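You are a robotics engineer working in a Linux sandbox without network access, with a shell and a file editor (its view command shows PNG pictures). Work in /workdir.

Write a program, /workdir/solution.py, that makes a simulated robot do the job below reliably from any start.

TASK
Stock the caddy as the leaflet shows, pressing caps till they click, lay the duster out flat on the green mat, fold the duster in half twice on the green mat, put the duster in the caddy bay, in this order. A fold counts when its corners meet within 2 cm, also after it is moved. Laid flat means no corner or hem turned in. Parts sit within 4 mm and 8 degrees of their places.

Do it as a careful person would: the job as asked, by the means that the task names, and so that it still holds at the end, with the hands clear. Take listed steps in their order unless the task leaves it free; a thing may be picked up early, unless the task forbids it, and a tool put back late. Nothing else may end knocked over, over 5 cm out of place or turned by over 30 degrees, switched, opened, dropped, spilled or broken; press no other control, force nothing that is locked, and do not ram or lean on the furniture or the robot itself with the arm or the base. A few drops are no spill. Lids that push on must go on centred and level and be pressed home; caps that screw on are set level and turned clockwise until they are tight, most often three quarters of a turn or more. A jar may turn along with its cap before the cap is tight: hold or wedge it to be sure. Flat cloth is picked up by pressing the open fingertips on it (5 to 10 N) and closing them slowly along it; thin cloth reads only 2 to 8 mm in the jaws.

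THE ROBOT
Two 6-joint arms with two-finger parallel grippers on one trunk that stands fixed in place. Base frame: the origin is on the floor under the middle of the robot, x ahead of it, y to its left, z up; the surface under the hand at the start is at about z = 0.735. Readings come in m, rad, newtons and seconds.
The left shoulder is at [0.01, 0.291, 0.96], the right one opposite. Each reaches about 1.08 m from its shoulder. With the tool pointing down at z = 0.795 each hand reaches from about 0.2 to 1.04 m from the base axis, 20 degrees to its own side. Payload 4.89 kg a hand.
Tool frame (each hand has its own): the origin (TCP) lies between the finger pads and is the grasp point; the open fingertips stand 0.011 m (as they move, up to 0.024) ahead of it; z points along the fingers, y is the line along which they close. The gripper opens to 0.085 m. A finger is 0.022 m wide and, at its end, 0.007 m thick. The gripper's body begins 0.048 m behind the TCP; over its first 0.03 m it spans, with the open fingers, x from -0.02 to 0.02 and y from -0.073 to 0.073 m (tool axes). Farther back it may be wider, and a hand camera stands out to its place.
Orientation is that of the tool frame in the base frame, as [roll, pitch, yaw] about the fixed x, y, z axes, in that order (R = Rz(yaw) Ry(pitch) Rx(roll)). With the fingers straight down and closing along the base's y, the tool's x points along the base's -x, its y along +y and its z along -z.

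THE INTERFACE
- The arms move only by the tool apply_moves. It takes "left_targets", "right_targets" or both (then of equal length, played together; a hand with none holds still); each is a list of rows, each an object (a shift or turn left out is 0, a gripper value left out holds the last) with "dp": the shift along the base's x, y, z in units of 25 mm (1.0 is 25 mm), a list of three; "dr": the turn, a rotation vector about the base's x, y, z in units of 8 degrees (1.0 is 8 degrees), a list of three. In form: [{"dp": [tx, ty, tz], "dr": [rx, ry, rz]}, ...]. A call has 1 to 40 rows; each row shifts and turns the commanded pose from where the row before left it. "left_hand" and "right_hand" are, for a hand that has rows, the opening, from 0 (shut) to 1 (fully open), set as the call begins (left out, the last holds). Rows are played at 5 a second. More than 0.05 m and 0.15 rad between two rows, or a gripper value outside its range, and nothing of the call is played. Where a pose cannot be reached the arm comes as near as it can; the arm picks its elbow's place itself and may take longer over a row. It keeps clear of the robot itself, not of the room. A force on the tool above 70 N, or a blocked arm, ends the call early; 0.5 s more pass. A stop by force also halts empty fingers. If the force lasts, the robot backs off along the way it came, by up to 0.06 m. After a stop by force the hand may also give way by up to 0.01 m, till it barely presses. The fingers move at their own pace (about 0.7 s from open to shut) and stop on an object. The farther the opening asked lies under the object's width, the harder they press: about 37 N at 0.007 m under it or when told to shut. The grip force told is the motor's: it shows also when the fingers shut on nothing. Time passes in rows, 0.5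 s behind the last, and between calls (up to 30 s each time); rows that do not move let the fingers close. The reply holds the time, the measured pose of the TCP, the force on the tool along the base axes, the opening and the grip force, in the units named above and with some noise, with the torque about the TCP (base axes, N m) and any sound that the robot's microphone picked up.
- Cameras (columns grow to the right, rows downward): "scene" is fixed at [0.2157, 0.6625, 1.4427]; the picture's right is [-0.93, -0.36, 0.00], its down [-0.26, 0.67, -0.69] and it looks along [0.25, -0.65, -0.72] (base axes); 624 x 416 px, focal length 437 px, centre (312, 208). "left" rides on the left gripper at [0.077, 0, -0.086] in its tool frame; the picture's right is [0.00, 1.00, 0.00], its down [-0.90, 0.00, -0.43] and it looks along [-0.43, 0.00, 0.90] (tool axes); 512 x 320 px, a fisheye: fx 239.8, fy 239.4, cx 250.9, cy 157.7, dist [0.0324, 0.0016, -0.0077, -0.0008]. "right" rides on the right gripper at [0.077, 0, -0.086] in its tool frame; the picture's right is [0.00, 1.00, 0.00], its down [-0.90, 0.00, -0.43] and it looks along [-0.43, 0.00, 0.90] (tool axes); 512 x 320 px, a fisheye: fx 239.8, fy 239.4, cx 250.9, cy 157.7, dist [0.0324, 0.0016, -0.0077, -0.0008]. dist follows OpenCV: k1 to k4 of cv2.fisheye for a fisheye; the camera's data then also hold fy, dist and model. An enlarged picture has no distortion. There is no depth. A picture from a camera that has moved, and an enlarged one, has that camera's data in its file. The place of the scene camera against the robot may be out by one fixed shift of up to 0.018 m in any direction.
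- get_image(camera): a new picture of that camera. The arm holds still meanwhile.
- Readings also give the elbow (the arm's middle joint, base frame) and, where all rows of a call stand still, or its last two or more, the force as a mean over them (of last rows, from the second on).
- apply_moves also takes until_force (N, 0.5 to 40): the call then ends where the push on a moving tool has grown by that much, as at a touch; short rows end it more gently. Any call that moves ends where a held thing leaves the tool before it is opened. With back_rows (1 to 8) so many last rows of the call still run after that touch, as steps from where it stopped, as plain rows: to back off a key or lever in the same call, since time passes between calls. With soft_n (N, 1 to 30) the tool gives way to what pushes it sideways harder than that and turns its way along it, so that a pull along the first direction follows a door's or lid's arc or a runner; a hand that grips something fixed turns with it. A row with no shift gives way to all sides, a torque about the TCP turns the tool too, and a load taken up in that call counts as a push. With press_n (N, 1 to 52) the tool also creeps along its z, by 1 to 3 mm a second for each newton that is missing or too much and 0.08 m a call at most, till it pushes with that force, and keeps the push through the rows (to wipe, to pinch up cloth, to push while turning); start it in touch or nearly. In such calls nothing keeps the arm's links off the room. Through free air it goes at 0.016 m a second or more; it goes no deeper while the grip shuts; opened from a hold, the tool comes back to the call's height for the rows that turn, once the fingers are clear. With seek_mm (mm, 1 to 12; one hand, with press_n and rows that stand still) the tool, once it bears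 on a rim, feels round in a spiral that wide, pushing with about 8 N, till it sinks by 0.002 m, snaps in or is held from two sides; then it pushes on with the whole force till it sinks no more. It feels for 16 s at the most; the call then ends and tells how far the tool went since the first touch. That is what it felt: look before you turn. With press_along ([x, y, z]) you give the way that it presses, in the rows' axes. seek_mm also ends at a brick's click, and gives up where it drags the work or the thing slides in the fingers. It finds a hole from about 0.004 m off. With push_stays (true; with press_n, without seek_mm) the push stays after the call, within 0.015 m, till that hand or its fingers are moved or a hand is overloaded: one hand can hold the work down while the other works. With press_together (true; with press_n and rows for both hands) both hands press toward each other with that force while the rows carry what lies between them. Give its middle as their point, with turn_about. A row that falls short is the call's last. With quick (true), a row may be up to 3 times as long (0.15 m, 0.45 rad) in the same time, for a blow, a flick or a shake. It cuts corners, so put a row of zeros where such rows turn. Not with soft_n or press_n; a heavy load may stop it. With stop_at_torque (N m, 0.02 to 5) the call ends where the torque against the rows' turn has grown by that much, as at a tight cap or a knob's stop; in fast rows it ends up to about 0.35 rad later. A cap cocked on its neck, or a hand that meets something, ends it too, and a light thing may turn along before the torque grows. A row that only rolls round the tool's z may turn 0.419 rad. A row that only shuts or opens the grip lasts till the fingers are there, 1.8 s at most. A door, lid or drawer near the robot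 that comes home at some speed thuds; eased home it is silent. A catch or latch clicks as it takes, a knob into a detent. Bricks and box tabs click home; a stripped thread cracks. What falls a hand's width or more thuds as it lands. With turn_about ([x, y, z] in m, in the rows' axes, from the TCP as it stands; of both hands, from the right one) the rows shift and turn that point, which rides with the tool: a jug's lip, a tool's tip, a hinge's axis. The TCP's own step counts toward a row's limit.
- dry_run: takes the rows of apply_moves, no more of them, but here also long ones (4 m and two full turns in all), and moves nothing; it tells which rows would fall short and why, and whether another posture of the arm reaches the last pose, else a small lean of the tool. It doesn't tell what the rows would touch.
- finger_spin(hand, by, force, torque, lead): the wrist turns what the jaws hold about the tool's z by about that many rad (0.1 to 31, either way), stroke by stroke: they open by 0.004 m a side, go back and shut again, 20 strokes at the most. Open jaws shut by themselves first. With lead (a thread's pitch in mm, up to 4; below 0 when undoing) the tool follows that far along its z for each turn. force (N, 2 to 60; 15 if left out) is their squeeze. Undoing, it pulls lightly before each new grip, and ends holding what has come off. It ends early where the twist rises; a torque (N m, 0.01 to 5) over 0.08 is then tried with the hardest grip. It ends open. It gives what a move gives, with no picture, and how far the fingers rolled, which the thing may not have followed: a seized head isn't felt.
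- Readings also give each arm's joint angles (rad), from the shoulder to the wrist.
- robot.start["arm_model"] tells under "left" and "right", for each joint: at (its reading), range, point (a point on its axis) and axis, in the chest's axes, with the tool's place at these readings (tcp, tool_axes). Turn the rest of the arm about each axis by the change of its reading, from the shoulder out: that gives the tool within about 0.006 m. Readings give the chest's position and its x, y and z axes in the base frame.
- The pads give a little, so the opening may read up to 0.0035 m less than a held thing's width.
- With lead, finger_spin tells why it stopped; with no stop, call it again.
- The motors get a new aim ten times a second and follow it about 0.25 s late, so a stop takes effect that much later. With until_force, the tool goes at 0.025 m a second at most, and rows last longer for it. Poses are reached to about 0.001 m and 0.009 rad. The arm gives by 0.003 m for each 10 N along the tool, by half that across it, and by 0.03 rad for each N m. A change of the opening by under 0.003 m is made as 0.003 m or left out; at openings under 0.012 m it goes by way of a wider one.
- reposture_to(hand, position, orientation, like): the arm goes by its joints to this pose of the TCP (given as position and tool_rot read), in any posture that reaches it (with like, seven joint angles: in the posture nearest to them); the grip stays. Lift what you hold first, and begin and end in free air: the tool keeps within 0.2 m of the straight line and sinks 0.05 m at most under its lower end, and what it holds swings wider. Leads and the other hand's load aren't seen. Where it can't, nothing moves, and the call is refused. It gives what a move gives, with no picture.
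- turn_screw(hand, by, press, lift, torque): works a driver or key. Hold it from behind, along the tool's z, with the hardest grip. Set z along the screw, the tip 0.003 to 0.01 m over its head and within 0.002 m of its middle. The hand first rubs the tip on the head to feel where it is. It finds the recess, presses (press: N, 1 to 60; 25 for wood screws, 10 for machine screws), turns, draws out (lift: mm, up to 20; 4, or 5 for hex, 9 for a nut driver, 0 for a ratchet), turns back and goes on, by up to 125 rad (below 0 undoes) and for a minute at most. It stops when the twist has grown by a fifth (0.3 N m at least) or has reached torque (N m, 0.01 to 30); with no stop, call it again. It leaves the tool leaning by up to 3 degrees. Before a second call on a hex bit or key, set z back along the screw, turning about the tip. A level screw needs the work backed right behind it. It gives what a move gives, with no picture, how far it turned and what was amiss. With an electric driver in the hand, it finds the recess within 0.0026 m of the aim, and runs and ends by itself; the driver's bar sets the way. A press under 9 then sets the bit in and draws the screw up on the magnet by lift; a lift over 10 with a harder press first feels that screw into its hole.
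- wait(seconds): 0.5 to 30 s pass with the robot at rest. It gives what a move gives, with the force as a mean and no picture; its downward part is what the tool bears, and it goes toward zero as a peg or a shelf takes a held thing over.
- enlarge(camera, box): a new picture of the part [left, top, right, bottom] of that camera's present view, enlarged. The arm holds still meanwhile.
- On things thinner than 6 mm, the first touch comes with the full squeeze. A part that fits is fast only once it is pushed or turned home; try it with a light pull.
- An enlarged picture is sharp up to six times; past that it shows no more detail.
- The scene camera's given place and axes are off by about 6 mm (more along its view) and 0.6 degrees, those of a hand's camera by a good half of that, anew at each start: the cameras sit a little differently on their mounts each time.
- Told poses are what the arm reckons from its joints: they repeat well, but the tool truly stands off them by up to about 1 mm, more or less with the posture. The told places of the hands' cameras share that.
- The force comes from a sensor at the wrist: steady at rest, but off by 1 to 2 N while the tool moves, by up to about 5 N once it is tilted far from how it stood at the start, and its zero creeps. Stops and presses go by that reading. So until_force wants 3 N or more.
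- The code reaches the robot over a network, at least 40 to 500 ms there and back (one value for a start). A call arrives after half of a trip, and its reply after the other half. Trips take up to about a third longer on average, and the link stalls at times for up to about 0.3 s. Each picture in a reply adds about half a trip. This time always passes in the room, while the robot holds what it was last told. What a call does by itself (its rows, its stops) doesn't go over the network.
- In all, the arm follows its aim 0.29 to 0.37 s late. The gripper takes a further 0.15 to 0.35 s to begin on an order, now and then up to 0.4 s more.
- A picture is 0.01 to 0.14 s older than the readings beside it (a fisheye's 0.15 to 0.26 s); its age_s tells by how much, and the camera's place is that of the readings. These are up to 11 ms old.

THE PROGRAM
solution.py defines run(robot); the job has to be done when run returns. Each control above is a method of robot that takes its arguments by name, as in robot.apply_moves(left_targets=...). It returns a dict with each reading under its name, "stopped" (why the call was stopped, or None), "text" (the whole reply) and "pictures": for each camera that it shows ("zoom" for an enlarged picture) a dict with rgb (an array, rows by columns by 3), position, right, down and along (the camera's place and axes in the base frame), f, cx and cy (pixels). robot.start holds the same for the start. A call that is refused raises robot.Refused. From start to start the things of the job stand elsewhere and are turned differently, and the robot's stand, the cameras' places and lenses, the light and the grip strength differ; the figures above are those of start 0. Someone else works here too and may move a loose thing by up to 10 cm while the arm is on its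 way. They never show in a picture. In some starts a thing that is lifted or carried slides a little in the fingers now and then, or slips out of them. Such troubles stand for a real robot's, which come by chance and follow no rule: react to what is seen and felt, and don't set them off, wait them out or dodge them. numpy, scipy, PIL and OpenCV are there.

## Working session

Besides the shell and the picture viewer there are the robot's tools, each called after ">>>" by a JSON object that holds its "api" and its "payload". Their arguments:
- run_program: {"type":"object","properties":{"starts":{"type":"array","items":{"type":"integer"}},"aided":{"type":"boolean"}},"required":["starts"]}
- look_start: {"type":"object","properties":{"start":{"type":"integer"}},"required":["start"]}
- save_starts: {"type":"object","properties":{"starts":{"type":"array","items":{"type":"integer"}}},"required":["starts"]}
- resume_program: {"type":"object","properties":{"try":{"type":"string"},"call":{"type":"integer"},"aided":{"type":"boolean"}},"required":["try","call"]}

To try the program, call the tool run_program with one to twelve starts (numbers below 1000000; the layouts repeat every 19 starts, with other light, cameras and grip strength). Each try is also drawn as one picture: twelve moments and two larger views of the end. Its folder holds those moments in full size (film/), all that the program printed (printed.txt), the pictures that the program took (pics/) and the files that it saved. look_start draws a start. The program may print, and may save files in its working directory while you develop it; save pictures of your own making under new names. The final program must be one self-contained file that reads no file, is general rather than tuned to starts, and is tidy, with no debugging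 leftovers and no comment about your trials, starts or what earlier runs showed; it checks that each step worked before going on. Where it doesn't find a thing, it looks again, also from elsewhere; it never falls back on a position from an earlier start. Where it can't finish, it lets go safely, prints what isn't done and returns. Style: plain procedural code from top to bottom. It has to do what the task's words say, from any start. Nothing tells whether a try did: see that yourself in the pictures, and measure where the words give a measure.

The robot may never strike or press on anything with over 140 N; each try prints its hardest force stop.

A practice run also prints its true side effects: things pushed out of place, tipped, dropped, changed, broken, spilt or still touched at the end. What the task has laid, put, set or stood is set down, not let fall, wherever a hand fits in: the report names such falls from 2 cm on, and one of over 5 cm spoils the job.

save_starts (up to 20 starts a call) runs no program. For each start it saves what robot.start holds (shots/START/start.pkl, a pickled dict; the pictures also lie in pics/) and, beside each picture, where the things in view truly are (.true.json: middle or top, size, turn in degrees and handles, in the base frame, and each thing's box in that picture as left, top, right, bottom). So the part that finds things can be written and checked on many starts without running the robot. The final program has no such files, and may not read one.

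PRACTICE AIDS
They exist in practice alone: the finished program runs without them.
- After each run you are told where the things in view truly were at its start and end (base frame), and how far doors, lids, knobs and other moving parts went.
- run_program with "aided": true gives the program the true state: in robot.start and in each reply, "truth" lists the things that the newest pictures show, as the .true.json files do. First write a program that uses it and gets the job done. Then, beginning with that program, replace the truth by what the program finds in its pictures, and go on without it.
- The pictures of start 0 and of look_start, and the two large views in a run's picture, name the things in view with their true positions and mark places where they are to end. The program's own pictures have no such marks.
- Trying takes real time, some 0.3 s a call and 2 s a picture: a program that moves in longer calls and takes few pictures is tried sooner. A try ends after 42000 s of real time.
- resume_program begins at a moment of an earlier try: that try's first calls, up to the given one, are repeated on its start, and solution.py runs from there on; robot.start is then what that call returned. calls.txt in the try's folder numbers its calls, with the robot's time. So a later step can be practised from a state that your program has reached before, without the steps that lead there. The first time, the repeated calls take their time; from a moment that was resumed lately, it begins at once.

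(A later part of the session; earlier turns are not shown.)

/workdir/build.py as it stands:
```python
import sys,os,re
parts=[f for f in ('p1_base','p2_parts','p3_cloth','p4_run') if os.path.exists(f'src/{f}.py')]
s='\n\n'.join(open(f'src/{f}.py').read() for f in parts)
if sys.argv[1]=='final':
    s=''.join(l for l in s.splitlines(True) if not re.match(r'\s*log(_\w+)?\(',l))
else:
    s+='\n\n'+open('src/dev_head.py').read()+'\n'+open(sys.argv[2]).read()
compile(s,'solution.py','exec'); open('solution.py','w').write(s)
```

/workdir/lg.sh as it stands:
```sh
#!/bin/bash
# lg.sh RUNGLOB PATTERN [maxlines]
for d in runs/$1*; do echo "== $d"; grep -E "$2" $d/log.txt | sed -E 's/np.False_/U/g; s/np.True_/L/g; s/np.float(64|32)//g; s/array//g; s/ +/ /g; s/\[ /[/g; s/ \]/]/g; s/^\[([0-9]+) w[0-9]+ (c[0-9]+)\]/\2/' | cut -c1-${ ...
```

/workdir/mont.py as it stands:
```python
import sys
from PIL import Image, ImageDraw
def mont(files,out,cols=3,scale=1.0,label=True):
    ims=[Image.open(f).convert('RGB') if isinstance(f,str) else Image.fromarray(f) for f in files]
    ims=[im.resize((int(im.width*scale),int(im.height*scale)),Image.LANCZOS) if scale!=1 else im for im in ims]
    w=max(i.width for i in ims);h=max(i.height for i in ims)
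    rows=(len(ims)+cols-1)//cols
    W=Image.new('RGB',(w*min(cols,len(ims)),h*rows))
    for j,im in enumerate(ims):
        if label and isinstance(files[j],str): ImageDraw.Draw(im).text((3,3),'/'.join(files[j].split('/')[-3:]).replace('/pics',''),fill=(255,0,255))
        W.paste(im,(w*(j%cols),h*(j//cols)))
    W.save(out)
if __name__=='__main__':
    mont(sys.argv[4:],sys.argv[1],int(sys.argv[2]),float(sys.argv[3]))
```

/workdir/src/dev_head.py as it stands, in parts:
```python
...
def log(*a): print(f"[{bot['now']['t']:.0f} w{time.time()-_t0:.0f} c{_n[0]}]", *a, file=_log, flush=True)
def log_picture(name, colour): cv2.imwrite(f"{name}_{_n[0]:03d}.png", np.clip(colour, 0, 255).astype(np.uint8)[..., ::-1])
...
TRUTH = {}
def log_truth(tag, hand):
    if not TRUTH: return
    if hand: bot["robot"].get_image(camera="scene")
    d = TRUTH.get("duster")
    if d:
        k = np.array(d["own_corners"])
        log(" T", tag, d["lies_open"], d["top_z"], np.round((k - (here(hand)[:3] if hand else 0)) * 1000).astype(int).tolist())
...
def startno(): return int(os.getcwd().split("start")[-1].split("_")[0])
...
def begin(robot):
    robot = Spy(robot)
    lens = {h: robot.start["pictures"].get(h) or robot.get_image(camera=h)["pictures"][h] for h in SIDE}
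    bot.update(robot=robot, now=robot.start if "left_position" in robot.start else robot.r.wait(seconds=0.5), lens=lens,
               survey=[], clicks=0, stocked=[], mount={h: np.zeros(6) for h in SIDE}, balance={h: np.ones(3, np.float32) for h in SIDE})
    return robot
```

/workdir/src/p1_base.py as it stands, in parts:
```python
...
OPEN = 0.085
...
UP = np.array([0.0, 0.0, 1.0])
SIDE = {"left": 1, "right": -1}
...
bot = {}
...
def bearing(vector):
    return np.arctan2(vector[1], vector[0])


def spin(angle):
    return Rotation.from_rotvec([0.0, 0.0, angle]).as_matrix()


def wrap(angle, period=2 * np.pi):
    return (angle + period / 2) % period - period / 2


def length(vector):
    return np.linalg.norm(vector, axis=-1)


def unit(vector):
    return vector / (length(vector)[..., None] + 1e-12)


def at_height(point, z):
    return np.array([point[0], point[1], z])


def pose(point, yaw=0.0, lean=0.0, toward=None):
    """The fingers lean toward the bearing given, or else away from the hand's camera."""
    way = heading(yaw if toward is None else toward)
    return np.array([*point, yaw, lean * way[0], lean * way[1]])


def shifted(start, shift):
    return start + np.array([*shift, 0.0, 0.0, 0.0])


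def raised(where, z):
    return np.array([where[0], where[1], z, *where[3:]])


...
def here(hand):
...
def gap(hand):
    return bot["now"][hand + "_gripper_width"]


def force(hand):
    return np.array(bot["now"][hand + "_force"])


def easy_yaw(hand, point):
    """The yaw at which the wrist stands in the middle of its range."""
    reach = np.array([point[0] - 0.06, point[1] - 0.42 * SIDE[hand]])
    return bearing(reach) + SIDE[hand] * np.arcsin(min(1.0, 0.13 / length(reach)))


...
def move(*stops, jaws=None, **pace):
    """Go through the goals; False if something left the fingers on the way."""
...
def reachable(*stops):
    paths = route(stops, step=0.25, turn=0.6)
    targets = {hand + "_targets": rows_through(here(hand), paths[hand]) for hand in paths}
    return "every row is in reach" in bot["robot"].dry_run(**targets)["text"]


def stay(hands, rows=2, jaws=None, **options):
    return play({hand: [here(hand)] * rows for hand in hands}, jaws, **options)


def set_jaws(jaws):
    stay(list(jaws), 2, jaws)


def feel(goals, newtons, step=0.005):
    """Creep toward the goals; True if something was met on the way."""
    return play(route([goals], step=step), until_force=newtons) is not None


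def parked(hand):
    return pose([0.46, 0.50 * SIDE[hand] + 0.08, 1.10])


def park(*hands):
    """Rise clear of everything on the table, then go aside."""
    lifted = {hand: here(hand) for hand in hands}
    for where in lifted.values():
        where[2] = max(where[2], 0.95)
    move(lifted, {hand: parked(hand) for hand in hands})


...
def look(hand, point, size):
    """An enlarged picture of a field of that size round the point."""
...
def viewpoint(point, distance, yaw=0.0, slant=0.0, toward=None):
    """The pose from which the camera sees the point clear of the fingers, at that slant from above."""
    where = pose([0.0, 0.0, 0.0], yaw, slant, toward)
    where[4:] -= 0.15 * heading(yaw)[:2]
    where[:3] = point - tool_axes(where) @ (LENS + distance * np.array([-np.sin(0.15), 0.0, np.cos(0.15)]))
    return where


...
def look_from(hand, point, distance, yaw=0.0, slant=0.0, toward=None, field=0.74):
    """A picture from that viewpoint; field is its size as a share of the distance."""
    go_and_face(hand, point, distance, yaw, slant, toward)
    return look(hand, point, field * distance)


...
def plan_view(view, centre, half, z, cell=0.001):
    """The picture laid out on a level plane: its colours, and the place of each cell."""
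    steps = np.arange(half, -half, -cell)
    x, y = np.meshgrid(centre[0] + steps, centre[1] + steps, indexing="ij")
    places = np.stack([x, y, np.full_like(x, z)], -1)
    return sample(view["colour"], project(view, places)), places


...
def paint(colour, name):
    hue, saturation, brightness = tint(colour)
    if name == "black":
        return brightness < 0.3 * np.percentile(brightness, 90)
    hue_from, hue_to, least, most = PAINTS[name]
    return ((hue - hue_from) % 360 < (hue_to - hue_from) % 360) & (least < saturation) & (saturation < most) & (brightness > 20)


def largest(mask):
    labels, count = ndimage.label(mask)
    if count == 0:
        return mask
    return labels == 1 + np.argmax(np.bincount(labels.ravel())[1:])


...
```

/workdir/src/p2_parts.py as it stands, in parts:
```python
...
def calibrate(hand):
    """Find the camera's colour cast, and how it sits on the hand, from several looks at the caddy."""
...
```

View /workdir/v/a.png

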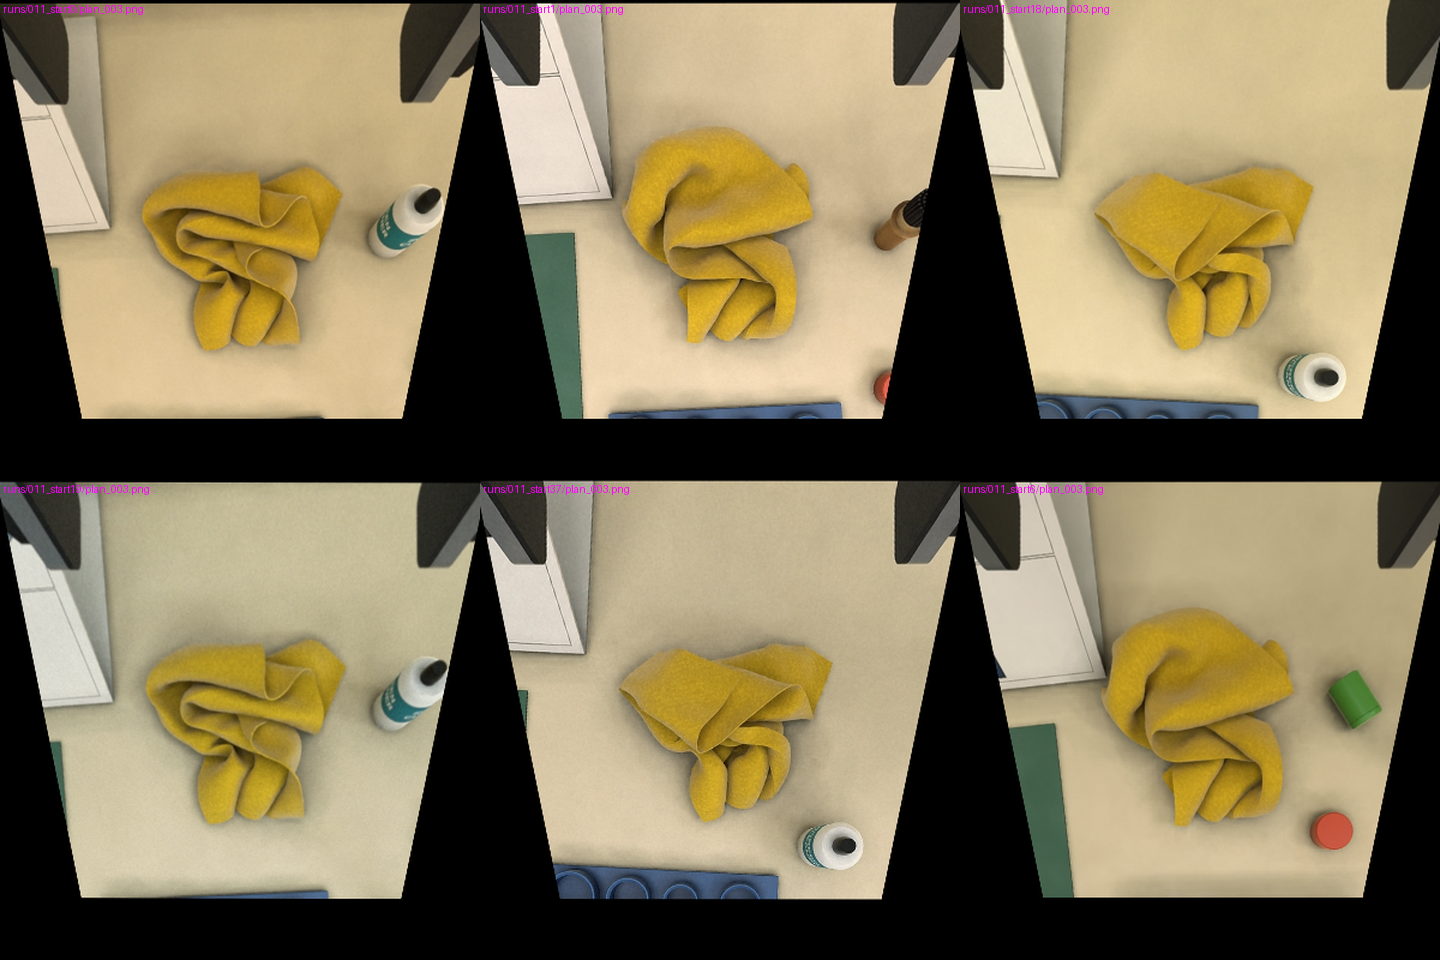

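```bash
cd /workdir && cp src/p3_cloth.py src/old_air.py && cat > src/p3_cloth.py <<'E'
# ---------------------------------------------------------------- seeing the mat and the duster

CLOTH = 0.296
MAT_TOP = 0.737


def mat_point(along, across, z=MAT_TOP):
    return at_height(bot["mat"]["centre"], z) + spin(bot["mat"]["yaw"]) @ [along, across, 0.0]


def locate_mat():
    for x, y in ((0.55, 0.22), (0.50, 0.05), (0.60, 0.40), (0.40, 0.22)):
        spot = np.array([x, y, MAT_TOP])
        for _ in range(2):
            colour, places = plan_view(look_from("left", spot, 0.55, field=1.15), spot, 0.36, MAT_TOP, 0.002)
            green = largest(ndimage.binary_opening(paint(colour, "mat"), iterations=3))
            log_picture("mat", colour * (1 - 0.5 * green[..., None]))
            if green.sum() < 5000:
                break
            centre, sides, angle = cv2.minAreaRect((places[green][:, :2] * 1000).astype(np.float32))
            spot = at_height(np.array(centre) / 1000, MAT_TOP)
            log("mat", spot.round(3), np.round(sides), round(angle, 1))
            if 385 < min(sides) and max(sides) < 440:
                bot["mat"] = {"centre": spot, "yaw": wrap(np.radians(angle), np.pi / 2)}
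                return
    raise RuntimeError("the green mat is not to be seen")


def duster_outline(view, centre, z=MAT_TOP + 0.002):
    """The duster's outline on a level plane, anticlockwise with a point every millimetre."""
    colour, places = plan_view(view, centre, 0.30, z)
    mask = ndimage.binary_fill_holes(largest(ndimage.binary_opening(paint(colour, "yellow"), iterations=2)))
    log_picture("plan", colour)
    if mask.sum() < 4000:
        return None
    cells = max(cv2.findContours(mask.astype(np.uint8), cv2.RETR_EXTERNAL, cv2.CHAIN_APPROX_NONE)[0], key=len)[:, 0]
    rim = ndimage.gaussian_filter1d(places[cells[:, 1], cells[:, 0], :2], 1.2, axis=0, mode="wrap")
    if area(rim) < 0:
        rim = rim[::-1]
    rim = np.vstack([rim, rim[:1]])
    run = np.concatenate([[0.0], np.cumsum(length(np.diff(rim, axis=0)))])
    marks = np.arange(0.0, run[-1], 0.001)
    return np.stack([np.interp(marks, run, rim[:, 0]), np.interp(marks, run, rim[:, 1])], -1)


def view_duster():
    """Both hands rise clear, and the left one looks down on the mat; returns the duster's outline."""
    centre = bot["mat"]["centre"]
    move({hand: raised(here(hand), max(0.90, here(hand)[2])) for hand in SIDE},
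         {"left": viewpoint(centre, 0.55), "right": parked("right")}, jaws={"left": OPEN})
    stay(["left"], 1)
    rim = duster_outline(look("left", centre, 0.52), centre)
    log_truth("view", None)
    return rim


def cross(a, b):
    return a[..., 0] * b[..., 1] - a[..., 1] * b[..., 0]


def area(rim):
    return cross(rim, np.roll(rim, -1, axis=0)).sum() / 2


def rim_at(rim, mark):
    return rim[mark % len(rim)]


def stretch_of(rim, first, last):
    return rim_at(rim, np.arange(first, first + (last - first) % len(rim) + 1))


def bulge(points):
    return np.abs(cross(unit(points[-1] - points[0]), points - points[0])).max()


def tips_of(rim, arm=28):
    """Where the outline turns outward sharply: the mark, and the outline's way before and after it."""
    before, after = unit(rim - np.roll(rim, arm, axis=0)), unit(np.roll(rim, -arm, axis=0) - rim)
    turn = np.arctan2(cross(before, after), (before * after).sum(-1))
    marks = np.flatnonzero((turn > 0.8) & (turn == ndimage.maximum_filter1d(turn, 2 * arm, mode="wrap")))
    return [(mark, unit(rim_at(rim, mark - 6) - rim_at(rim, mark - 40)), unit(rim_at(rim, mark + 40) - rim_at(rim, mark + 6)))
            for mark in marks]


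def whole_edges(rim):
    """Pairs of square corners that lie an edge's length apart and face each other, the best first."""
    found = []
    for first, into_first, from_first in tips_of(rim):
        for last, into_last, from_last in tips_of(rim):
            span, along = length(rim[last] - rim[first]), unit(rim[last] - rim[first])
            inward = np.array([-along[1], along[0]])
            skews = np.arccos(np.clip([-into_first @ inward, from_first @ along, into_last @ along, from_last @ inward], -1, 1))
            if 0.26 < span < 0.312 and skews.max() < 0.45:
                found.append((skews.sum() + 15 * abs(span - CLOTH), first, last))
    log("edges", [(round(flaw, 2), rim[a].round(2), rim[b].round(2)) for flaw, a, b in sorted(found)])
    return [(rim[first], rim[last]) for _, first, last in sorted(found)]


def four_corners(rim):
    """The marks of the outline's points nearest the corners of the rectangle round it, anticlockwise."""
    box = cv2.boxPoints(cv2.minAreaRect((rim * 1000).astype(np.float32))) / 1000.0
    if area(box) < 0:
        box = box[::-1]
    outward = unit(unit(box - np.roll(box, 1, axis=0)) + unit(box - np.roll(box, -1, axis=0)))
    return np.argmax(rim @ outward.T, axis=0)


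def lies_flat(rim):
    marks = four_corners(rim)
    edges = [stretch_of(rim, a, b) for a, b in zip(marks, np.roll(marks, -1))]
    spans = [length(edge[-1] - edge[0]) for edge in edges]
    log("flat?", round(area(rim) / CLOTH ** 2, 3), np.round(spans, 3), np.round([bulge(e) for e in edges], 3))
    return (area(rim) > 0.93 * CLOTH ** 2 and min(spans) > CLOTH - 0.022
            and max(bulge(edge) for edge in edges) < 0.016)


# ---------------------------------------------------------------- pinching and laying

def holds_cloth(hand):
    return 0.0006 < gap(hand) < 0.02


def pinch(goals, opening=0.04):
    """Press the open fingertips on the cloth at these poses and close them along it."""
    hands = list(goals)
    move({h: raised(goals[h], 0.88) for h in hands}, goals, jaws={h: opening for h in hands})
    for hand in hands:
        feel({hand: raised(here(hand), 0.752)}, 4)
    for _ in range(5):
        stay(hands, 4, press_n=7)
        log("press", [force(h)[2] for h in hands])
        if min(force(h)[2] for h in hands) > 4:
            stay(hands, 3, {h: 0.0 for h in hands}, press_n=7)
            break
    log("pinched", [gap(h) for h in hands], [round(here(h)[2], 4) for h in hands])
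    return all(holds_cloth(h) for h in hands)


def let_go(hands, opening=0.04):
    set_jaws({h: opening for h in hands})
    move({h: shifted(here(h), UP * 0.08) for h in hands}, step=0.025)


def grip_across(hand, spot, way, z=0.772):
    """The pose for a pinch at the spot, with the fingers closing along that way."""
    easy = easy_yaw(hand, spot)
    return pose(at_height(spot, z), easy + wrap(bearing(way) + np.pi / 2 - easy, np.pi))


def stretch():
    """Draw the hands apart until the cloth between them is just taut."""
    left, right = here("left"), here("right")
    way = unit(left[:3] - right[:3])
    feel({"left": shifted(left, way * (0.43 - length(left[:3] - right[:3])))}, 4)
    span = length(here("left")[:3] - here("right")[:3]) - 0.006
    log("span", round(span, 3), force("left"), force("right"), gap("left"), gap("right"))
    return span


def pair_poses(along, z, span, yaws, tip=0.0):
    """Both hands side by side over the mat, leaning in toward each other and, by tip, back."""
    return {hand: np.array([*mat_point(along, side * span / 2, z), yaws[hand], *(spin(bot["mat"]["yaw"]) @ [-tip, -side * 0.42, 0.0])[:2]])
            for hand, side in SIDE.items()}


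def lay_out():
    """Both hands hold the duster: lift it, pull it taut and draw it out over the mat from near to far."""
    left, right = here("left"), here("right")
    span = length((left - right)[:2])
    turn = wrap(bot["mat"]["yaw"] + np.pi / 2 - bearing(left - right))
    yaws = {"left": left[3] + turn, "right": right[3] + turn}
    if not move({h: shifted(here(h), 0.05 * UP) for h in SIDE}, pair_poses(-0.08, 1.10, span, yaws), step=0.03):
        return
    span = stretch()
    log_truth("stretched", "left")
    if holds_cloth("left") and holds_cloth("right"):
        move(pair_poses(-0.19, 1.07, span, yaws), step=0.02, ease=0.8)
        stay(list(SIDE), 3)
        move(pair_poses(0.14, 0.785, span, yaws, 0.42), step=0.02)


def trail_out():
    """Lower the hanging duster while drawing it across the mat; returns the way in which its lowest tip trails."""
    way = unit(mat_point(0.3, 0.95) - mat_point(0.0, 0.0))
    start = here("right")
    for back in (0.0, 0.05, 0.10, 0.15):
        top = pose(mat_point(0.0, 0.0, 1.16) + (0.08 - back) * way, start[3], 0.7, bearing(way))
        low = pose(at_height(top, 0.90) - 0.33 * way, start[3], 0.4, bearing(way))
        risen = pose([0.7 * start[0] + 0.3 * top[0], 0.7 * start[1] + 0.3 * top[1], 1.20], start[3], 0.5, bearing(top - [0.06, -0.42, 0, 0, 0, 0]))
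        stops = [{"right": where} for where in (shifted(start, 0.12 * UP), risen, top, low)]
        if reachable(*stops):
            break
    if move(*stops[:3], step=0.035, ease=0.5):
        stay(["right"], 5)
        log_truth("hangs", "right")
        if move(stops[3], step=0.02):
            return way
    return None


def take_trailing_hem(way):
    """The left hand pinches the duster near the tip that trails on the mat."""
    centre = mat_point(0.0, 0.0)
    rim = duster_outline(look_from("left", centre, 0.42, -0.9, field=0.9), centre)
    log_truth("trails", "right")
    if rim is None:
        return False
    tip = np.argmax(rim @ way[:2])
    before, after = unit(rim_at(rim, tip - 50) - rim[tip]), unit(rim_at(rim, tip + 50) - rim[tip])
    log("tip angle", np.degrees(np.arccos(before @ after)).round())
    if before @ after > 0.5:
        return pinch({"left": grip_across("left", rim[tip] + 0.028 * unit(before + after), before + after)})
    mark = tip + 60 * (1 if after @ way[:2] > before @ way[:2] else -1)
    along = unit(rim_at(rim, mark + 15) - rim_at(rim, mark - 15))
    inward = np.array([-along[1], along[0]])
    return pinch({"left": grip_across("left", rim_at(rim, mark) + 0.016 * inward, inward)})


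def open_by_trailing(rim):
    """Hang the duster up by a point near one end, and take it again near the tip that hangs lowest."""
    middle = rim.mean(0)
    reach = length(rim - middle) - 0.3 * rim[:, 0]
    mark = np.argmax(reach)
    inward = unit(middle - rim[mark])
    if pinch({"right": grip_across("right", rim[mark] + 0.022 * inward, [-inward[1], inward[0]], 0.80)}, 0.035):
        way = trail_out()
        if way is not None and take_trailing_hem(way):
            lay_out()


def corner_grips(start, end):
    """Poses for pinching both corners of an edge, which runs anticlockwise round the duster."""
    along = at_height(unit(end - start), 0.0)
    inward = spin(np.pi / 2) @ along
    spots = [at_height(start, 0.772) + 0.017 * along + 0.018 * inward,
             at_height(end, 0.772) - 0.017 * along + 0.018 * inward]
    right, left = sorted(spots, key=lambda spot: spot[1])
    way = bearing(left - right)
    return {"left": pose(left, way - np.pi, 0.14), "right": pose(right, way, 0.2)}


def spread_duster(rim):
    """Lay the duster flat on the mat; returns its outline."""
    for attempt in range(10):
        grips = [corner_grips(*edge) for edge in whole_edges(rim)]
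        grips = [g for g in grips if abs(g["right"][3] - np.pi / 2) < 1.2]
        grips = [g for g in grips if reachable({h: raised(g[h], 0.88) for h in g}, g)]
        log("spread", attempt, "grips", len(grips))
        if not grips:
            move({"left": parked("left")})
            open_by_trailing(rim)
        elif pinch(grips[0]):
            lay_out()
        log_truth("before release", "left")
        let_go(list(SIDE))
        rim = view_duster()
        if rim is None:
            raise RuntimeError("the duster is lost")
        if lies_flat(rim):
            return rim
        log_stop(attempt)
    raise RuntimeError("the duster does not lie flat")
E
cat >> src/dev_head.py <<'E'
def log_stop(attempt):
    if attempt >= bot.get("most", 99): raise RuntimeError("enough")
E
cat > src/m_spread.py <<'E'
def run(robot):
    robot = begin(robot); robot.get_image(camera="scene")
    c = np.array(TRUTH["duster"]["centre"]); bot["most"] = 1
    try:
        park("left", "right"); locate_mat(); log(" T mat", TRUTH["green mat"]["top"], TRUTH["green mat"]["yaw"])
        move({"left": parked("left")})
        heap = duster_outline(look_from("right", c, 0.35, easy_yaw("right", c)), c, 0.748)
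        spread_duster(heap); log("FLAT")
    except Exception:
        log(traceback.format_exc()[-300:])
E
python3 build.py dev src/m_spread.py
```

```text
(no output)
```

>>> {"api": "run_program", "payload": {"starts": [0,1,18,6], "aided": true}}

```text
start 0: the program ran to its end; ended at 79 s after 41 calls; force stops 0; side effects: duster is still touched; picture: runs/019_start0/film.png
truly, at the start (base frame, m): cleaning caddy middle [0.417, -0.156, 0.748], turned -88.0 degrees; cleaner bottle middle [0.706, -0.31, 0.779], turned -120.0 degrees; swab tube middle [0.391, -0.35, 0.77], turned -94.0 degrees; dusting brush middle [0.513, -0.306, 0.775], turned -5.0 degrees; air blower middle [0.398, -0.481, 0.787], turned 50.0 degrees; bottle cap middle [0.591, -0.359, 0.747], turned 0.0 degrees; tube cap middle [0.521, -0.357, 0.745], turned -156.0 degrees; brush cap middle [0.323, -0.324, 0.749], turned 140.0 degrees; duster middle [0.694, -0.178, 0.755], its own corners [[0.612, -0.231, 0.739], [0.607, -0.146, 0.741], [0.744, -0.201, 0.755], [0.746, -0.27, 0.736]], 21% lying open; green mat top [0.458, 0.171, 0.737], turned -86.0 degrees; caddy bay top [0.393, -0.156, 0.741], turned -88.0 degrees; radio housing middle [0.563, -0.574, 0.795], turned -86.0 degrees; short antenna middle [0.628, -0.499, 0.784], turned 94.0 degrees; channel knob middle [0.46, -0.531, 0.745], turned 94.0 degrees; antenna holder middle [0.628, -0.499, 0.747], turned -86.0 degrees; volume knob middle [0.435, -0.612, 0.743], turned 94.0 degrees
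truly, at the end (base frame, m): cleaning caddy middle [0.417, -0.156, 0.748], turned -88.0 degrees; cleaner bottle middle [0.706, -0.31, 0.779], turned -120.0 degrees; swab tube middle [0.391, -0.35, 0.77], turned -94.0 degrees; dusting brush middle [0.513, -0.306, 0.775], turned -5.0 degrees; air blower middle [0.398, -0.481, 0.787], turned 50.0 degrees; bottle cap middle [0.591, -0.359, 0.747], turned 0.0 degrees; tube cap middle [0.521, -0.357, 0.745], turned -156.0 degrees; brush cap middle [0.323, -0.324, 0.749], turned 140.0 degrees; duster middle [0.296, 0.149, 1.023], its own corners [[0.345, 0.143, 1.002], [0.258, 0.021, 1.057], [0.33, 0.131, 0.871], [0.291, 0.354, 1.037]], 27% lying open; green mat top [0.458, 0.171, 0.737], turned -86.0 degrees; caddy bay top [0.393, -0.156, 0.741], turned -88.0 degrees; red tape gun middle [0.407, 0.482, 0.764], turned 14.0 degrees
truly, parts that move: spares carton right top flap turns from 90 (shut) to 0 (open) degrees: -0 at the start, -0 to -0 on the way, -0 at the end; spares carton right wall turns from 90 (shut) to 0 (open) degrees: 2 at the start, 2 to 2 on the way, 2 at the end; spares carton back top flap turns from 90 (shut) to 0 (open) degrees: 0 at the start, 0 to 0 on the way, 0 at the end; spares carton back wall turns from 90 (shut) to 0 (open) degrees: 178 at the start, 178 to 178 on the way, 178 at the end

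start 1: the program ran to its end; ended at 128 s after 63 calls; force stops 0; side effects: none; picture: runs/019_start1/film.png
truly, at the start (base frame, m): cleaning caddy middle [0.565, -0.132, 0.748], turned -87.0 degrees; cleaner bottle middle [0.499, -0.41, 0.779], turned -176.0 degrees; swab tube middle [0.617, -0.461, 0.77], turned 43.0 degrees; dusting brush middle [0.84, -0.267, 0.775], turned -11.0 degrees; air blower middle [0.647, -0.348, 0.787], turned -141.0 degrees; bottle cap middle [0.498, -0.324, 0.747], turned 63.0 degrees; tube cap middle [0.708, -0.272, 0.745], turned 56.0 degrees; brush cap middle [0.674, -0.422, 0.749], turned -103.0 degrees; duster middle [0.831, -0.123, 0.755], its own corners [[0.77, -0.166, 0.736], [0.747, -0.094, 0.756], [0.919, -0.096, 0.736], [0.895, -0.179, 0.743]], 23% lying open; green mat top [0.624, 0.196, 0.737], turned -87.0 degrees; caddy bay top [0.541, -0.134, 0.741], turned -87.0 degrees; channel knob middle [0.615, -0.505, 0.745], turned 93.0 degrees; radio housing middle [0.717, -0.55, 0.795], turned -87.0 degrees; short antenna middle [0.784, -0.477, 0.784], turned 93.0 degrees; volume knob middle [0.589, -0.587, 0.743], turned 93.0 degrees; leaflet middle [0.954, 0.188, 0.868], turned -86.0 degrees
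truly, at the end (base frame, m): cleaning caddy middle [0.565, -0.132, 0.748], turned -87.0 degrees; cleaner bottle middle [0.499, -0.41, 0.779], turned -176.0 degrees; swab tube middle [0.617, -0.461, 0.77], turned 43.0 degrees; dusting brush middle [0.84, -0.267, 0.775], turned -11.0 degrees; air blower middle [0.647, -0.348, 0.787], turned -141.0 degrees; bottle cap middle [0.498, -0.324, 0.747], turned 63.0 degrees; tube cap middle [0.708, -0.272, 0.745], turned 56.0 degrees; brush cap middle [0.674, -0.422, 0.749], turned -103.0 degrees; duster middle [0.644, 0.199, 0.739], its own corners [[0.5, 0.33, 0.751], [0.504, 0.051, 0.738], [0.753, 0.054, 0.741], [0.73, 0.348, 0.741]], 87% lying open; green mat top [0.624, 0.196, 0.737], turned -87.0 degrees; caddy bay top [0.541, -0.134, 0.741], turned -87.0 degrees; channel knob middle [0.615, -0.505, 0.745], turned 93.0 degrees; volume knob middle [0.589, -0.587, 0.743], turned 93.0 degrees; radio housing middle [0.717, -0.55, 0.795], turned -87.0 degrees
truly, parts that move: spares carton right bottom flap turns from 90 (shut) to 0 (open) degrees: -0 at the start, -0 to -0 on the way, -0 at the end; spares carton back bottom flap turns from 90 (shut) to 0 (open) degrees: 0 at the start, 0 to 0 on the way, 0 at the end; spares carton right wall turns from 90 (shut) to 0 (open) degrees: 2 at the start, 2 to 2 on the way, 2 at the end; spares carton back wall turns from 90 (shut) to 0 (open) degrees: 178 at the start, 178 to 178 on the way, 178 at the end; spares carton right top flap turns from 90 (shut) to 0 (open) degrees: -0 at the start, -0 to -0 on the way, -0 at the end; spares carton back top flap turns from 90 (shut) to 0 (open) degrees: 0 at the start, 0 to 0 on the way, 0 at the end

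start 18: the program ran to its end; ended at 146 s after 63 calls; force stops 0; side effects: none; picture: runs/019_start18/film.png
truly, at the start (base frame, m): cleaning caddy middle [0.57, -0.133, 0.748], turned -93.0 degrees; cleaner bottle middle [0.715, -0.275, 0.779], turned 90.0 degrees; swab tube middle [0.502, -0.428, 0.77], turned -87.0 degrees; dusting brush middle [0.557, -0.375, 0.775], turned 169.0 degrees; air blower middle [0.439, -0.301, 0.787], turned 75.0 degrees; bottle cap middle [0.619, -0.276, 0.747], turned -73.0 degrees; tube cap middle [0.701, -0.411, 0.745], turned -121.0 degrees; brush cap middle [0.628, -0.396, 0.749], turned 127.0 degrees; duster middle [0.822, -0.19, 0.757], its own corners [[0.784, -0.228, 0.736], [0.737, -0.176, 0.743], [0.84, -0.208, 0.796], [0.877, -0.29, 0.736]], 20% lying open; green mat top [0.653, 0.189, 0.737], turned -93.0 degrees; caddy bay top [0.545, -0.132, 0.741], turned -93.0 degrees; radio housing middle [0.672, -0.563, 0.795], turned -93.0 degrees; short antenna middle [0.745, -0.496, 0.784], turned 87.0 degrees; channel knob middle [0.575, -0.508, 0.745], turned 87.0 degrees; volume knob middle [0.541, -0.587, 0.743], turned 87.0 degrees; antenna holder middle [0.745, -0.496, 0.747], turned -93.0 degrees
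truly, at the end (base frame, m): cleaning caddy middle [0.57, -0.133, 0.748], turned -93.0 degrees; cleaner bottle middle [0.715, -0.275, 0.779], turned 90.0 degrees; swab tube middle [0.502, -0.428, 0.77], turned -87.0 degrees; dusting brush middle [0.557, -0.375, 0.775], turned 169.0 degrees; air blower middle [0.439, -0.301, 0.787], turned 75.0 degrees; bottle cap middle [0.619, -0.276, 0.747], turned -73.0 degrees; tube cap middle [0.701, -0.411, 0.745], turned -121.0 degrees; brush cap middle [0.628, -0.396, 0.749], turned 127.0 degrees; duster middle [0.68, 0.187, 0.738], its own corners [[0.767, 0.037, 0.745], [0.532, 0.053, 0.738], [0.547, 0.339, 0.738], [0.779, 0.327, 0.745]], 89% lying open; green mat top [0.653, 0.189, 0.737], turned -93.0 degrees; caddy bay top [0.545, -0.132, 0.741], turned -93.0 degrees; channel knob middle [0.575, -0.508, 0.745], turned 87.0 degrees; radio housing middle [0.672, -0.563, 0.795], turned -93.0 degrees; volume knob middle [0.541, -0.587, 0.743], turned 87.0 degrees; short antenna middle [0.745, -0.496, 0.784], turned 87.0 degrees
truly, parts that move: spares carton right bottom flap turns from 90 (shut) to 0 (open) degrees: -0 at the start, -0 to -0 on the way, -0 at the end; spares carton back bottom flap turns from 90 (shut) to 0 (open) degrees: 0 at the start, 0 to 0 on the way, 0 at the end; spares carton right wall turns from 90 (shut) to 0 (open) degrees: 2 at the start, 2 to 2 on the way, 2 at the end; spares carton back wall turns from 90 (shut) to 0 (open) degrees: 178 at the start, 178 to 178 on the way, 178 at the end; spares carton right top flap turns from 90 (shut) to 0 (open) degrees: -0 at the start, -0 to -0 on the way, -0 at the end; spares carton back top flap turns from 90 (shut) to 0 (open) degrees: 0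 at the start, 0 to 0 on the way, 0 at the end

start 6: the program ran to its end; ended at 119 s after 63 calls; force stops 0; side effects: none; picture: runs/019_start6/film.png
truly, at the start (base frame, m): cleaning caddy middle [0.45, 0.02, 0.749], turned 1.0 degrees; cleaner bottle middle [0.683, -0.187, 0.779], turned 134.0 degrees; swab tube middle [0.416, -0.159, 0.77], turned -113.0 degrees; dusting brush middle [0.42, -0.247, 0.775], turned 179.0 degrees; air blower middle [0.491, -0.188, 0.787], turned -41.0 degrees; bottle cap middle [0.605, -0.207, 0.747], turned 1.0 degrees; tube cap middle [0.619, -0.076, 0.745], turned 112.0 degrees; brush cap middle [0.729, -0.095, 0.749], turned 32.0 degrees; duster middle [0.709, 0.032, 0.755], its own corners [[0.651, -0.014, 0.736], [0.624, 0.056, 0.756], [0.795, 0.064, 0.736], [0.777, -0.02, 0.743]], 23% lying open; green mat top [0.484, 0.338, 0.737], turned -84.0 degrees; caddy bay top [0.45, -0.005, 0.742], turned 1.0 degrees; short antenna middle [0.683, -0.324, 0.784], turned 96.0 degrees; radio housing middle [0.621, -0.401, 0.795], turned -84.0 degrees; leaflet middle [0.825, 0.335, 0.868], turned -84.0 degrees; antenna holder middle [0.683, -0.324, 0.747], turned -84.0 degrees; channel knob middle [0.516, -0.363, 0.745], turned 96.0 degrees
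truly, at the end (base frame, m): cleaning caddy middle [0.45, 0.02, 0.749], turned 1.0 degrees; cleaner bottle middle [0.683, -0.187, 0.779], turned 134.0 degrees; swab tube middle [0.416, -0.159, 0.77], turned -113.0 degrees; dusting brush middle [0.42, -0.247, 0.775], turned 179.0 degrees; air blower middle [0.491, -0.188, 0.787], turned -41.0 degrees; bottle cap middle [0.605, -0.207, 0.747], turned 1.0 degrees; tube cap middle [0.619, -0.076, 0.745], turned 112.0 degrees; brush cap middle [0.729, -0.095, 0.749], turned 32.0 degrees; duster middle [0.496, 0.344, 0.739], its own corners [[0.649, 0.212, 0.752], [0.365, 0.181, 0.738], [0.348, 0.457, 0.738], [0.616, 0.495, 0.75]], 95% lying open; green mat top [0.484, 0.338, 0.737], turned -84.0 degrees; caddy bay top [0.45, -0.005, 0.742], turned 1.0 degrees; radio housing middle [0.621, -0.401, 0.795], turned -84.0 degrees; volume knob middle [0.495, -0.445, 0.743], turned 96.0 degrees; channel knob middle [0.516, -0.363, 0.745], turned 96.0 degrees; short antenna middle [0.683, -0.324, 0.784], turned 96.0 degrees; antenna holder middle [0.683, -0.324, 0.747], turned -84.0 degrees
truly, parts that move: spares carton right top flap turns from 90 (shut) to 0 (open) degrees: -0 at the start, -0 to -0 on the way, -0 at the end; spares carton right wall turns from 90 (shut) to 0 (open) degrees: 2 at the start, 2 to 2 on the way, 2 at the end; spares carton back top flap turns from 90 (shut) to 0 (open) degrees: 0 at the start, 0 to 0 on the way, 0 at the end; spares carton right bottom flap turns from 90 (shut) to 0 (open) degrees: -0 at the start, -0 to -0 on the way, -0 at the end
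```

```bash
cd /workdir; W=190 ./lg.sh 019 'mat|tip|pinched|span|edges|flat|T view|T hangs|STOP|Error|TXT' 16; python3 mont.py v/a.png 4 0.62 runs/019_start{1,18,6}/plan_*.png
```

```text
== runs/019_start0
c6 mat [0.477 0.172 0.737] [372. 390.] 3.9
c10 mat [0.456 0.17 0.737] [410. 390.] 4.0
c10 T mat [0.458, 0.171, 0.737] -86.0
c15 edges []
c20 pinched [0.0036] [(0.7611)]
c24 T hangs 0.14 1.157 [[19, 116, -164], [-15, 25, -9], [8, 38, -239], [-6, -37, -345]]
c30 tip angle 98.0
c34 pinched [0.0024] [(0.7619)]
c37 span 0.313 [0.3 -3.8 -0.8] [0.5 6. -0.1] 0.0024 0.0039
c39 TXT left hand out of reach, approached as far as the arm can: row 10 (row 10: the arm would meet the robot's body; short by 0.004 m and 0.0 rad)
c40 TXT left hand out of reach, approached as far as the arm can: row 1 (row 1: the arm would meet the robot's body; short by 0.009 m and 0.0 rad)
c41 TXT left hand out of reach, approached as far as the arm can: row 1 (row 1: the arm would meet the robot's body; short by 0.017 m and 0.0 rad)
 move(pair_poses(-0.19, 1.07, span, yaws), step=0.02, ease=0.8)
 raise RuntimeError("a hand can't get to where it is needed")
RuntimeError: a hand can't get to where it is needed
== runs/019_start1
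c6 T mat [0.624, 0.196, 0.737] -87.0
c14 edges []
c19 pinched [0.0031] [(0.7607)]
c23 T hangs 0.14 1.161 [[0, 93, -175], [-21, 8, -1], [13, 40, -231], [-12, -7, -345]]
c29 tip angle 94.0
c33 pinched [0.0025] [(0.7628)]
c35 span 0.291 [0.8 -2.8 -0.3] [-0.5 2.8 0.9] 0.0025 0.0031
c45 T view 0.53 0.776 [[731, 195, 750], [804, 15, 738], [588, 138, 742], [745, 382, 738]]
c45 flat? 0.517 [0.243 0.318 0.072 0.284] [0.018 0.014 0.006 0.018]
c45 edges [((0.63), ([0.74, 0.38]), ([0.59, 0.14]))]
c51 pinched [0.0028, 0.0025] [(0.7634), (0.7648)]
c53 span 0.273 [0.3 -1.1 -0.2] [-0.4 1.7 0.5] 0.0028 0.0025
c63 T view 0.87 0.751 [[500, 330, 751], [504, 51, 738], [753, 54, 741], [730, 348, 741]]
c63 flat? 0.856 [0.279 0.261 0.295 0.261] [0.014 0.003 0.003 0.003]
 if attempt >= bot.get("most", 99): raise RuntimeError("enough")
RuntimeError: enough
== runs/019_start18
c6 T mat [0.653, 0.189, 0.737] -93.0
c13 edges []
c18 pinched [0.0019] [(0.7605)]
c22 T hangs 0.16 1.161 [[27, 62, -251], [-16, 2, 1], [4, 26, -242], [52, -37, -368]]
c28 tip angle 98.0
c32 pinched [0.0022] [(0.7639)]
c35 span 0.34 [0.1 -4.5 -0.7] [0. 3.6 -0.7] 0.0022 0.0019
c45 T view 0.57 0.764 [[609, 164, 738], [822, -14, 757], [686, 215, 739], [772, 378, 739]]
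c45 flat? 0.56 [0.279 0.344 0.081 0.264] [0.006 0.007 0.005 0.019]
c45 edges [((0.73), ([0.78, 0.37]), ([0.62, 0.16]))]
c51 pinched [0.0033, 0.0019] [(0.7643), (0.7642)]
c53 span 0.262 [-0.2 -3.2 -0.3] [0.3 2. -0.3] 0.0022 0.0019
c63 T view 0.89 0.746 [[767, 37, 745], [532, 53, 738], [547, 339, 738], [779, 327, 745]]
c63 flat? 0.866 [0.258 0.288 0.257 0.281] [0.006 0.004 0.002 0.008]
 if attempt >= bot.get("most", 99): raise RuntimeError("enough")
RuntimeError: enough
== runs/019_start6
c6 mat [0.484 0.341 0.737] [412. 397.] 6.3
c6 T mat [0.484, 0.338, 0.737] -84.0
c13 edges []
c18 pinched [0.002] [(0.7618)]
c22 T hangs 0.15 1.163 [[47, 29, -267], [-21, 5, 0], [-28, 8, -219], [60, -28, -363]]
c28 tip angle 98.0
c32 pinched [0.0015] [(0.7641)]
c35 span 0.312 [0.6 -4.4 0.3] [-2.3 4.6 -1.2] 0.0015 0.002
c45 T view 0.74 0.761 [[400, 239, 738], [664, 184, 745], [561, 412, 739], [451, 516, 738]]
c45 flat? 0.745 [0.273 0.295 0.186 0.281] [0.027 0.015 0.007 0.007]
c45 edges [((0.4), ([0.45, 0.52]), ([0.4 , 0.24]))]
c51 pinched [0.0025, 0.0025] [(0.764), (0.7637)]
c53 span 0.259 [0. -2.6 0.3] [-1.5 3. -0.5] 0.0025 0.0025
c63 T view 0.95 0.755 [[649, 212, 752], [365, 181, 738], [348, 457, 738], [616, 495, 750]]
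c63 flat? 0.97 [0.28 0.289 0.294 0.278] [0.006 0.002 0.012 0.005]
```

View /workdir/v/a.png

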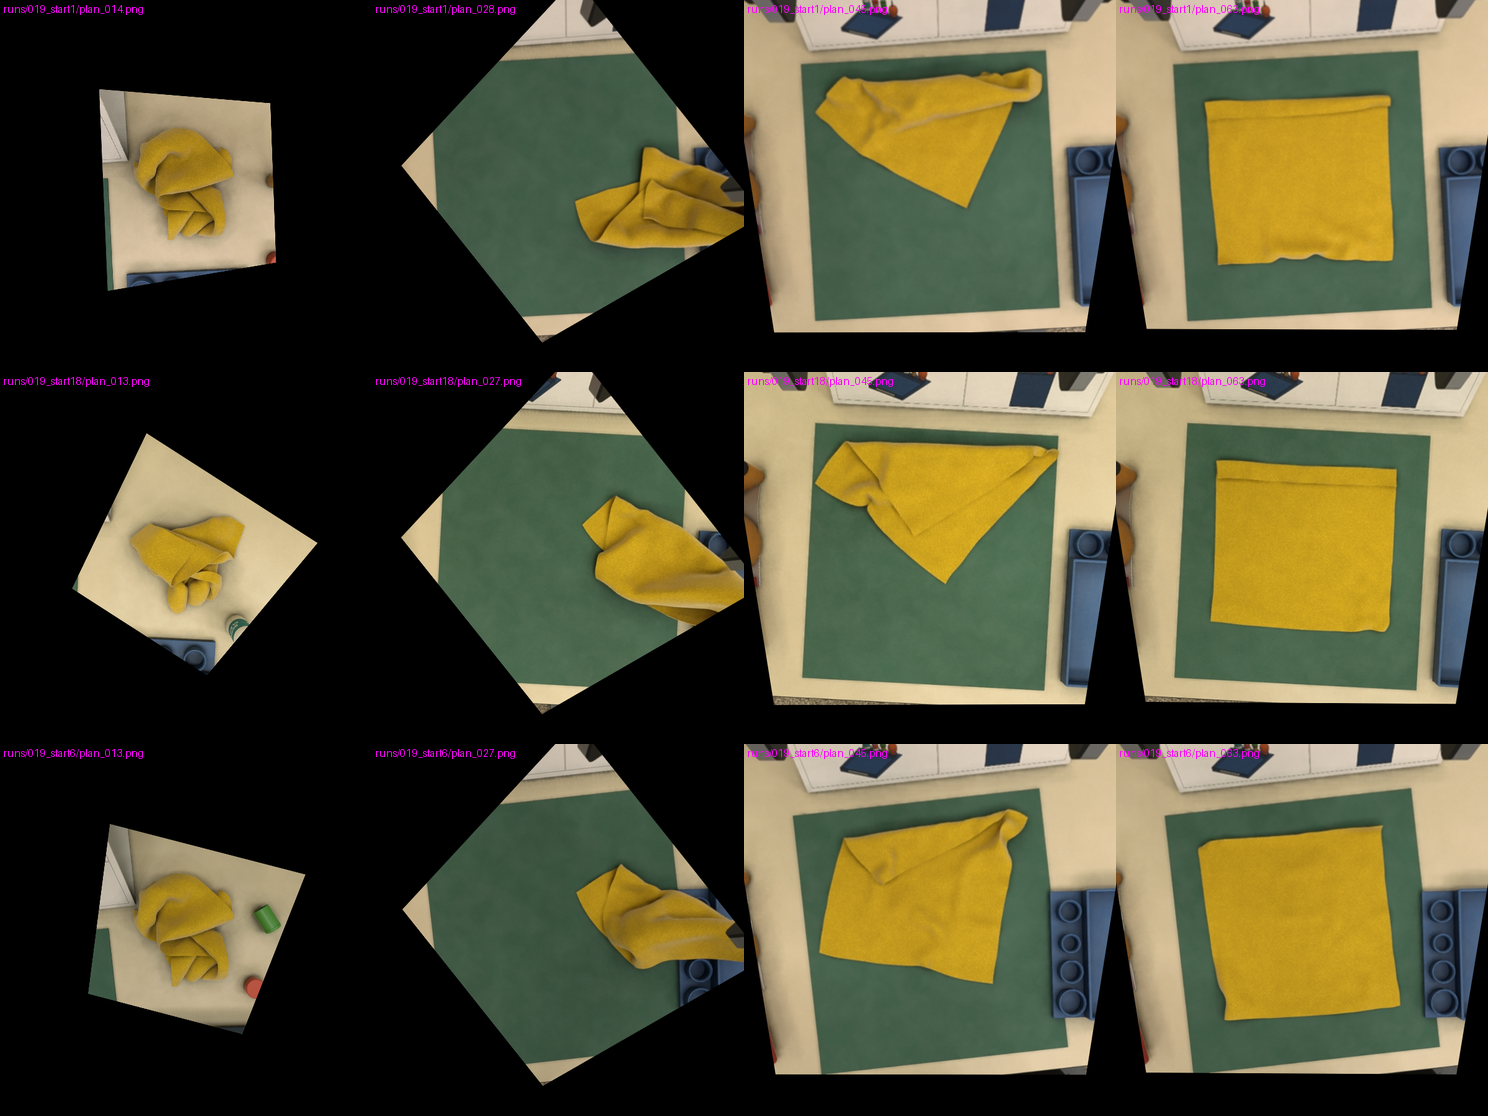

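```bash
cd /workdir
python3 - <<'E'
p='src/p3_cloth.py'; s=open(p).read()
def rep(a,b,n=1):
    global s
    assert s.count(a)>=1,a
    s=s.replace(a,b) if n==0 else s.replace(a,b,n)
rep('''        move(pair_poses(-0.19, 1.07, span, yaws), step=0.02, ease=0.8)
        stay(list(SIDE), 3)
        move(pair_poses(0.14, 0.785, span, yaws, 0.42), step=0.02)''','''        move(pair_poses(-0.195, 1.07, span, yaws, 0.42), step=0.02, ease=0.8)
        stay(list(SIDE), 3)
        move(pair_poses(0.14, bot.get("endz", 0.785), span, yaws, 0.42), step=0.02)''')
rep("pair_poses(-0.08, 1.10, span, yaws)","pair_poses(-0.08, 1.10, span, yaws, 0.2)")
a=s.index('def corner_grips('); b=s.index('def spread_duster(')
s=s[:a]+'''def corner_grips(start, end, slant=0.0, opening=0.04):
    """Poses for pinching both corners of an edge, which runs anticlockwise round the duster."""
    along = at_height(unit(end - start), 0.0)
    inward = spin(np.pi / 2) @ along
    grips = []
    for corner, sense in ((start, 1), (end, -1)):
        way = np.cos(slant) * inward + np.sin(slant) * sense * along
        aside = np.cos(2 * slant) * 0.013 * (np.cos(slant) * sense * along - np.sin(slant) * inward)
        grips.append((at_height(corner, 0.772) + (opening / 2 - 0.002 + 0.005 * np.sin(2 * slant)) * way + aside, way))
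    right, left = sorted(grips, key=lambda grip: grip[0][1])
    poses = {}
    for hand, (spot, way) in (("left", left), ("right", right)):
        liked = bearing(left[0] - right[0]) - np.pi / 2 - SIDE[hand] * np.pi / 4
        poses[hand] = pose(spot, liked + wrap(bearing(way) + np.pi / 2 - liked, np.pi))
    return poses


'''+s[b:]
rep('''if abs(g["right"][3] - np.pi / 2) < 1.2]''','''if abs(bearing(g["left"] - g["right"]) - np.pi / 2) < 1.2]''')
open(p,'w').write(s)
E
cat > src/m_x.py <<'E'
V = {"A": (0, .025), "B": (90, .03), "C": (45, .03), "E": (90, .02), "F": (45, .022), "G": (0, .018), "H": (90, .04), "I": (45, .04)}
LISTS = {0: "ABCEF", 1: "BCGHA", 18: "CEFIB", 6: "HFAGE"}
def run(robot):
    robot = begin(robot); robot.get_image(camera="scene")
    c = np.array(TRUTH["duster"]["centre"]); bot["endz"] = 0.775
    try:
        park("left", "right"); calibrate("left"); locate_mat()
        move({"left": parked("left")})
        rim = duster_outline(look_from("right", c, 0.35, easy_yaw("right", c)), c, 0.748)
        todo = list(LISTS[startno() % 19])
        for _ in range(8):
            if not todo: break
            slant, opening = V[todo[0]]
            edges = sorted(whole_edges(rim), key=lambda e: (e[0] + e[1])[0])
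            grips = [corner_grips(*e, np.radians(slant), opening) for e in edges]
            grips = [g for g in grips if abs(bearing(g["left"] - g["right"]) - np.pi / 2) < 1.2 and reachable({h: raised(g[h], 0.88) for h in g}, g)]
            if not grips:
                move({"left": parked("left")}); open_by_trailing(rim)
            else:
                log("VARIANT", todo.pop(0), slant, opening)
                if pinch(grips[0], opening): lay_out()
            log_truth("before release", "left")
            let_go(list(SIDE), 0.035)
            rim = view_duster(); lies_flat(rim)
    except Exception:
        log(traceback.format_exc()[-300:])
E
python3 build.py dev src/m_x.py
```

```text
(no output)
```

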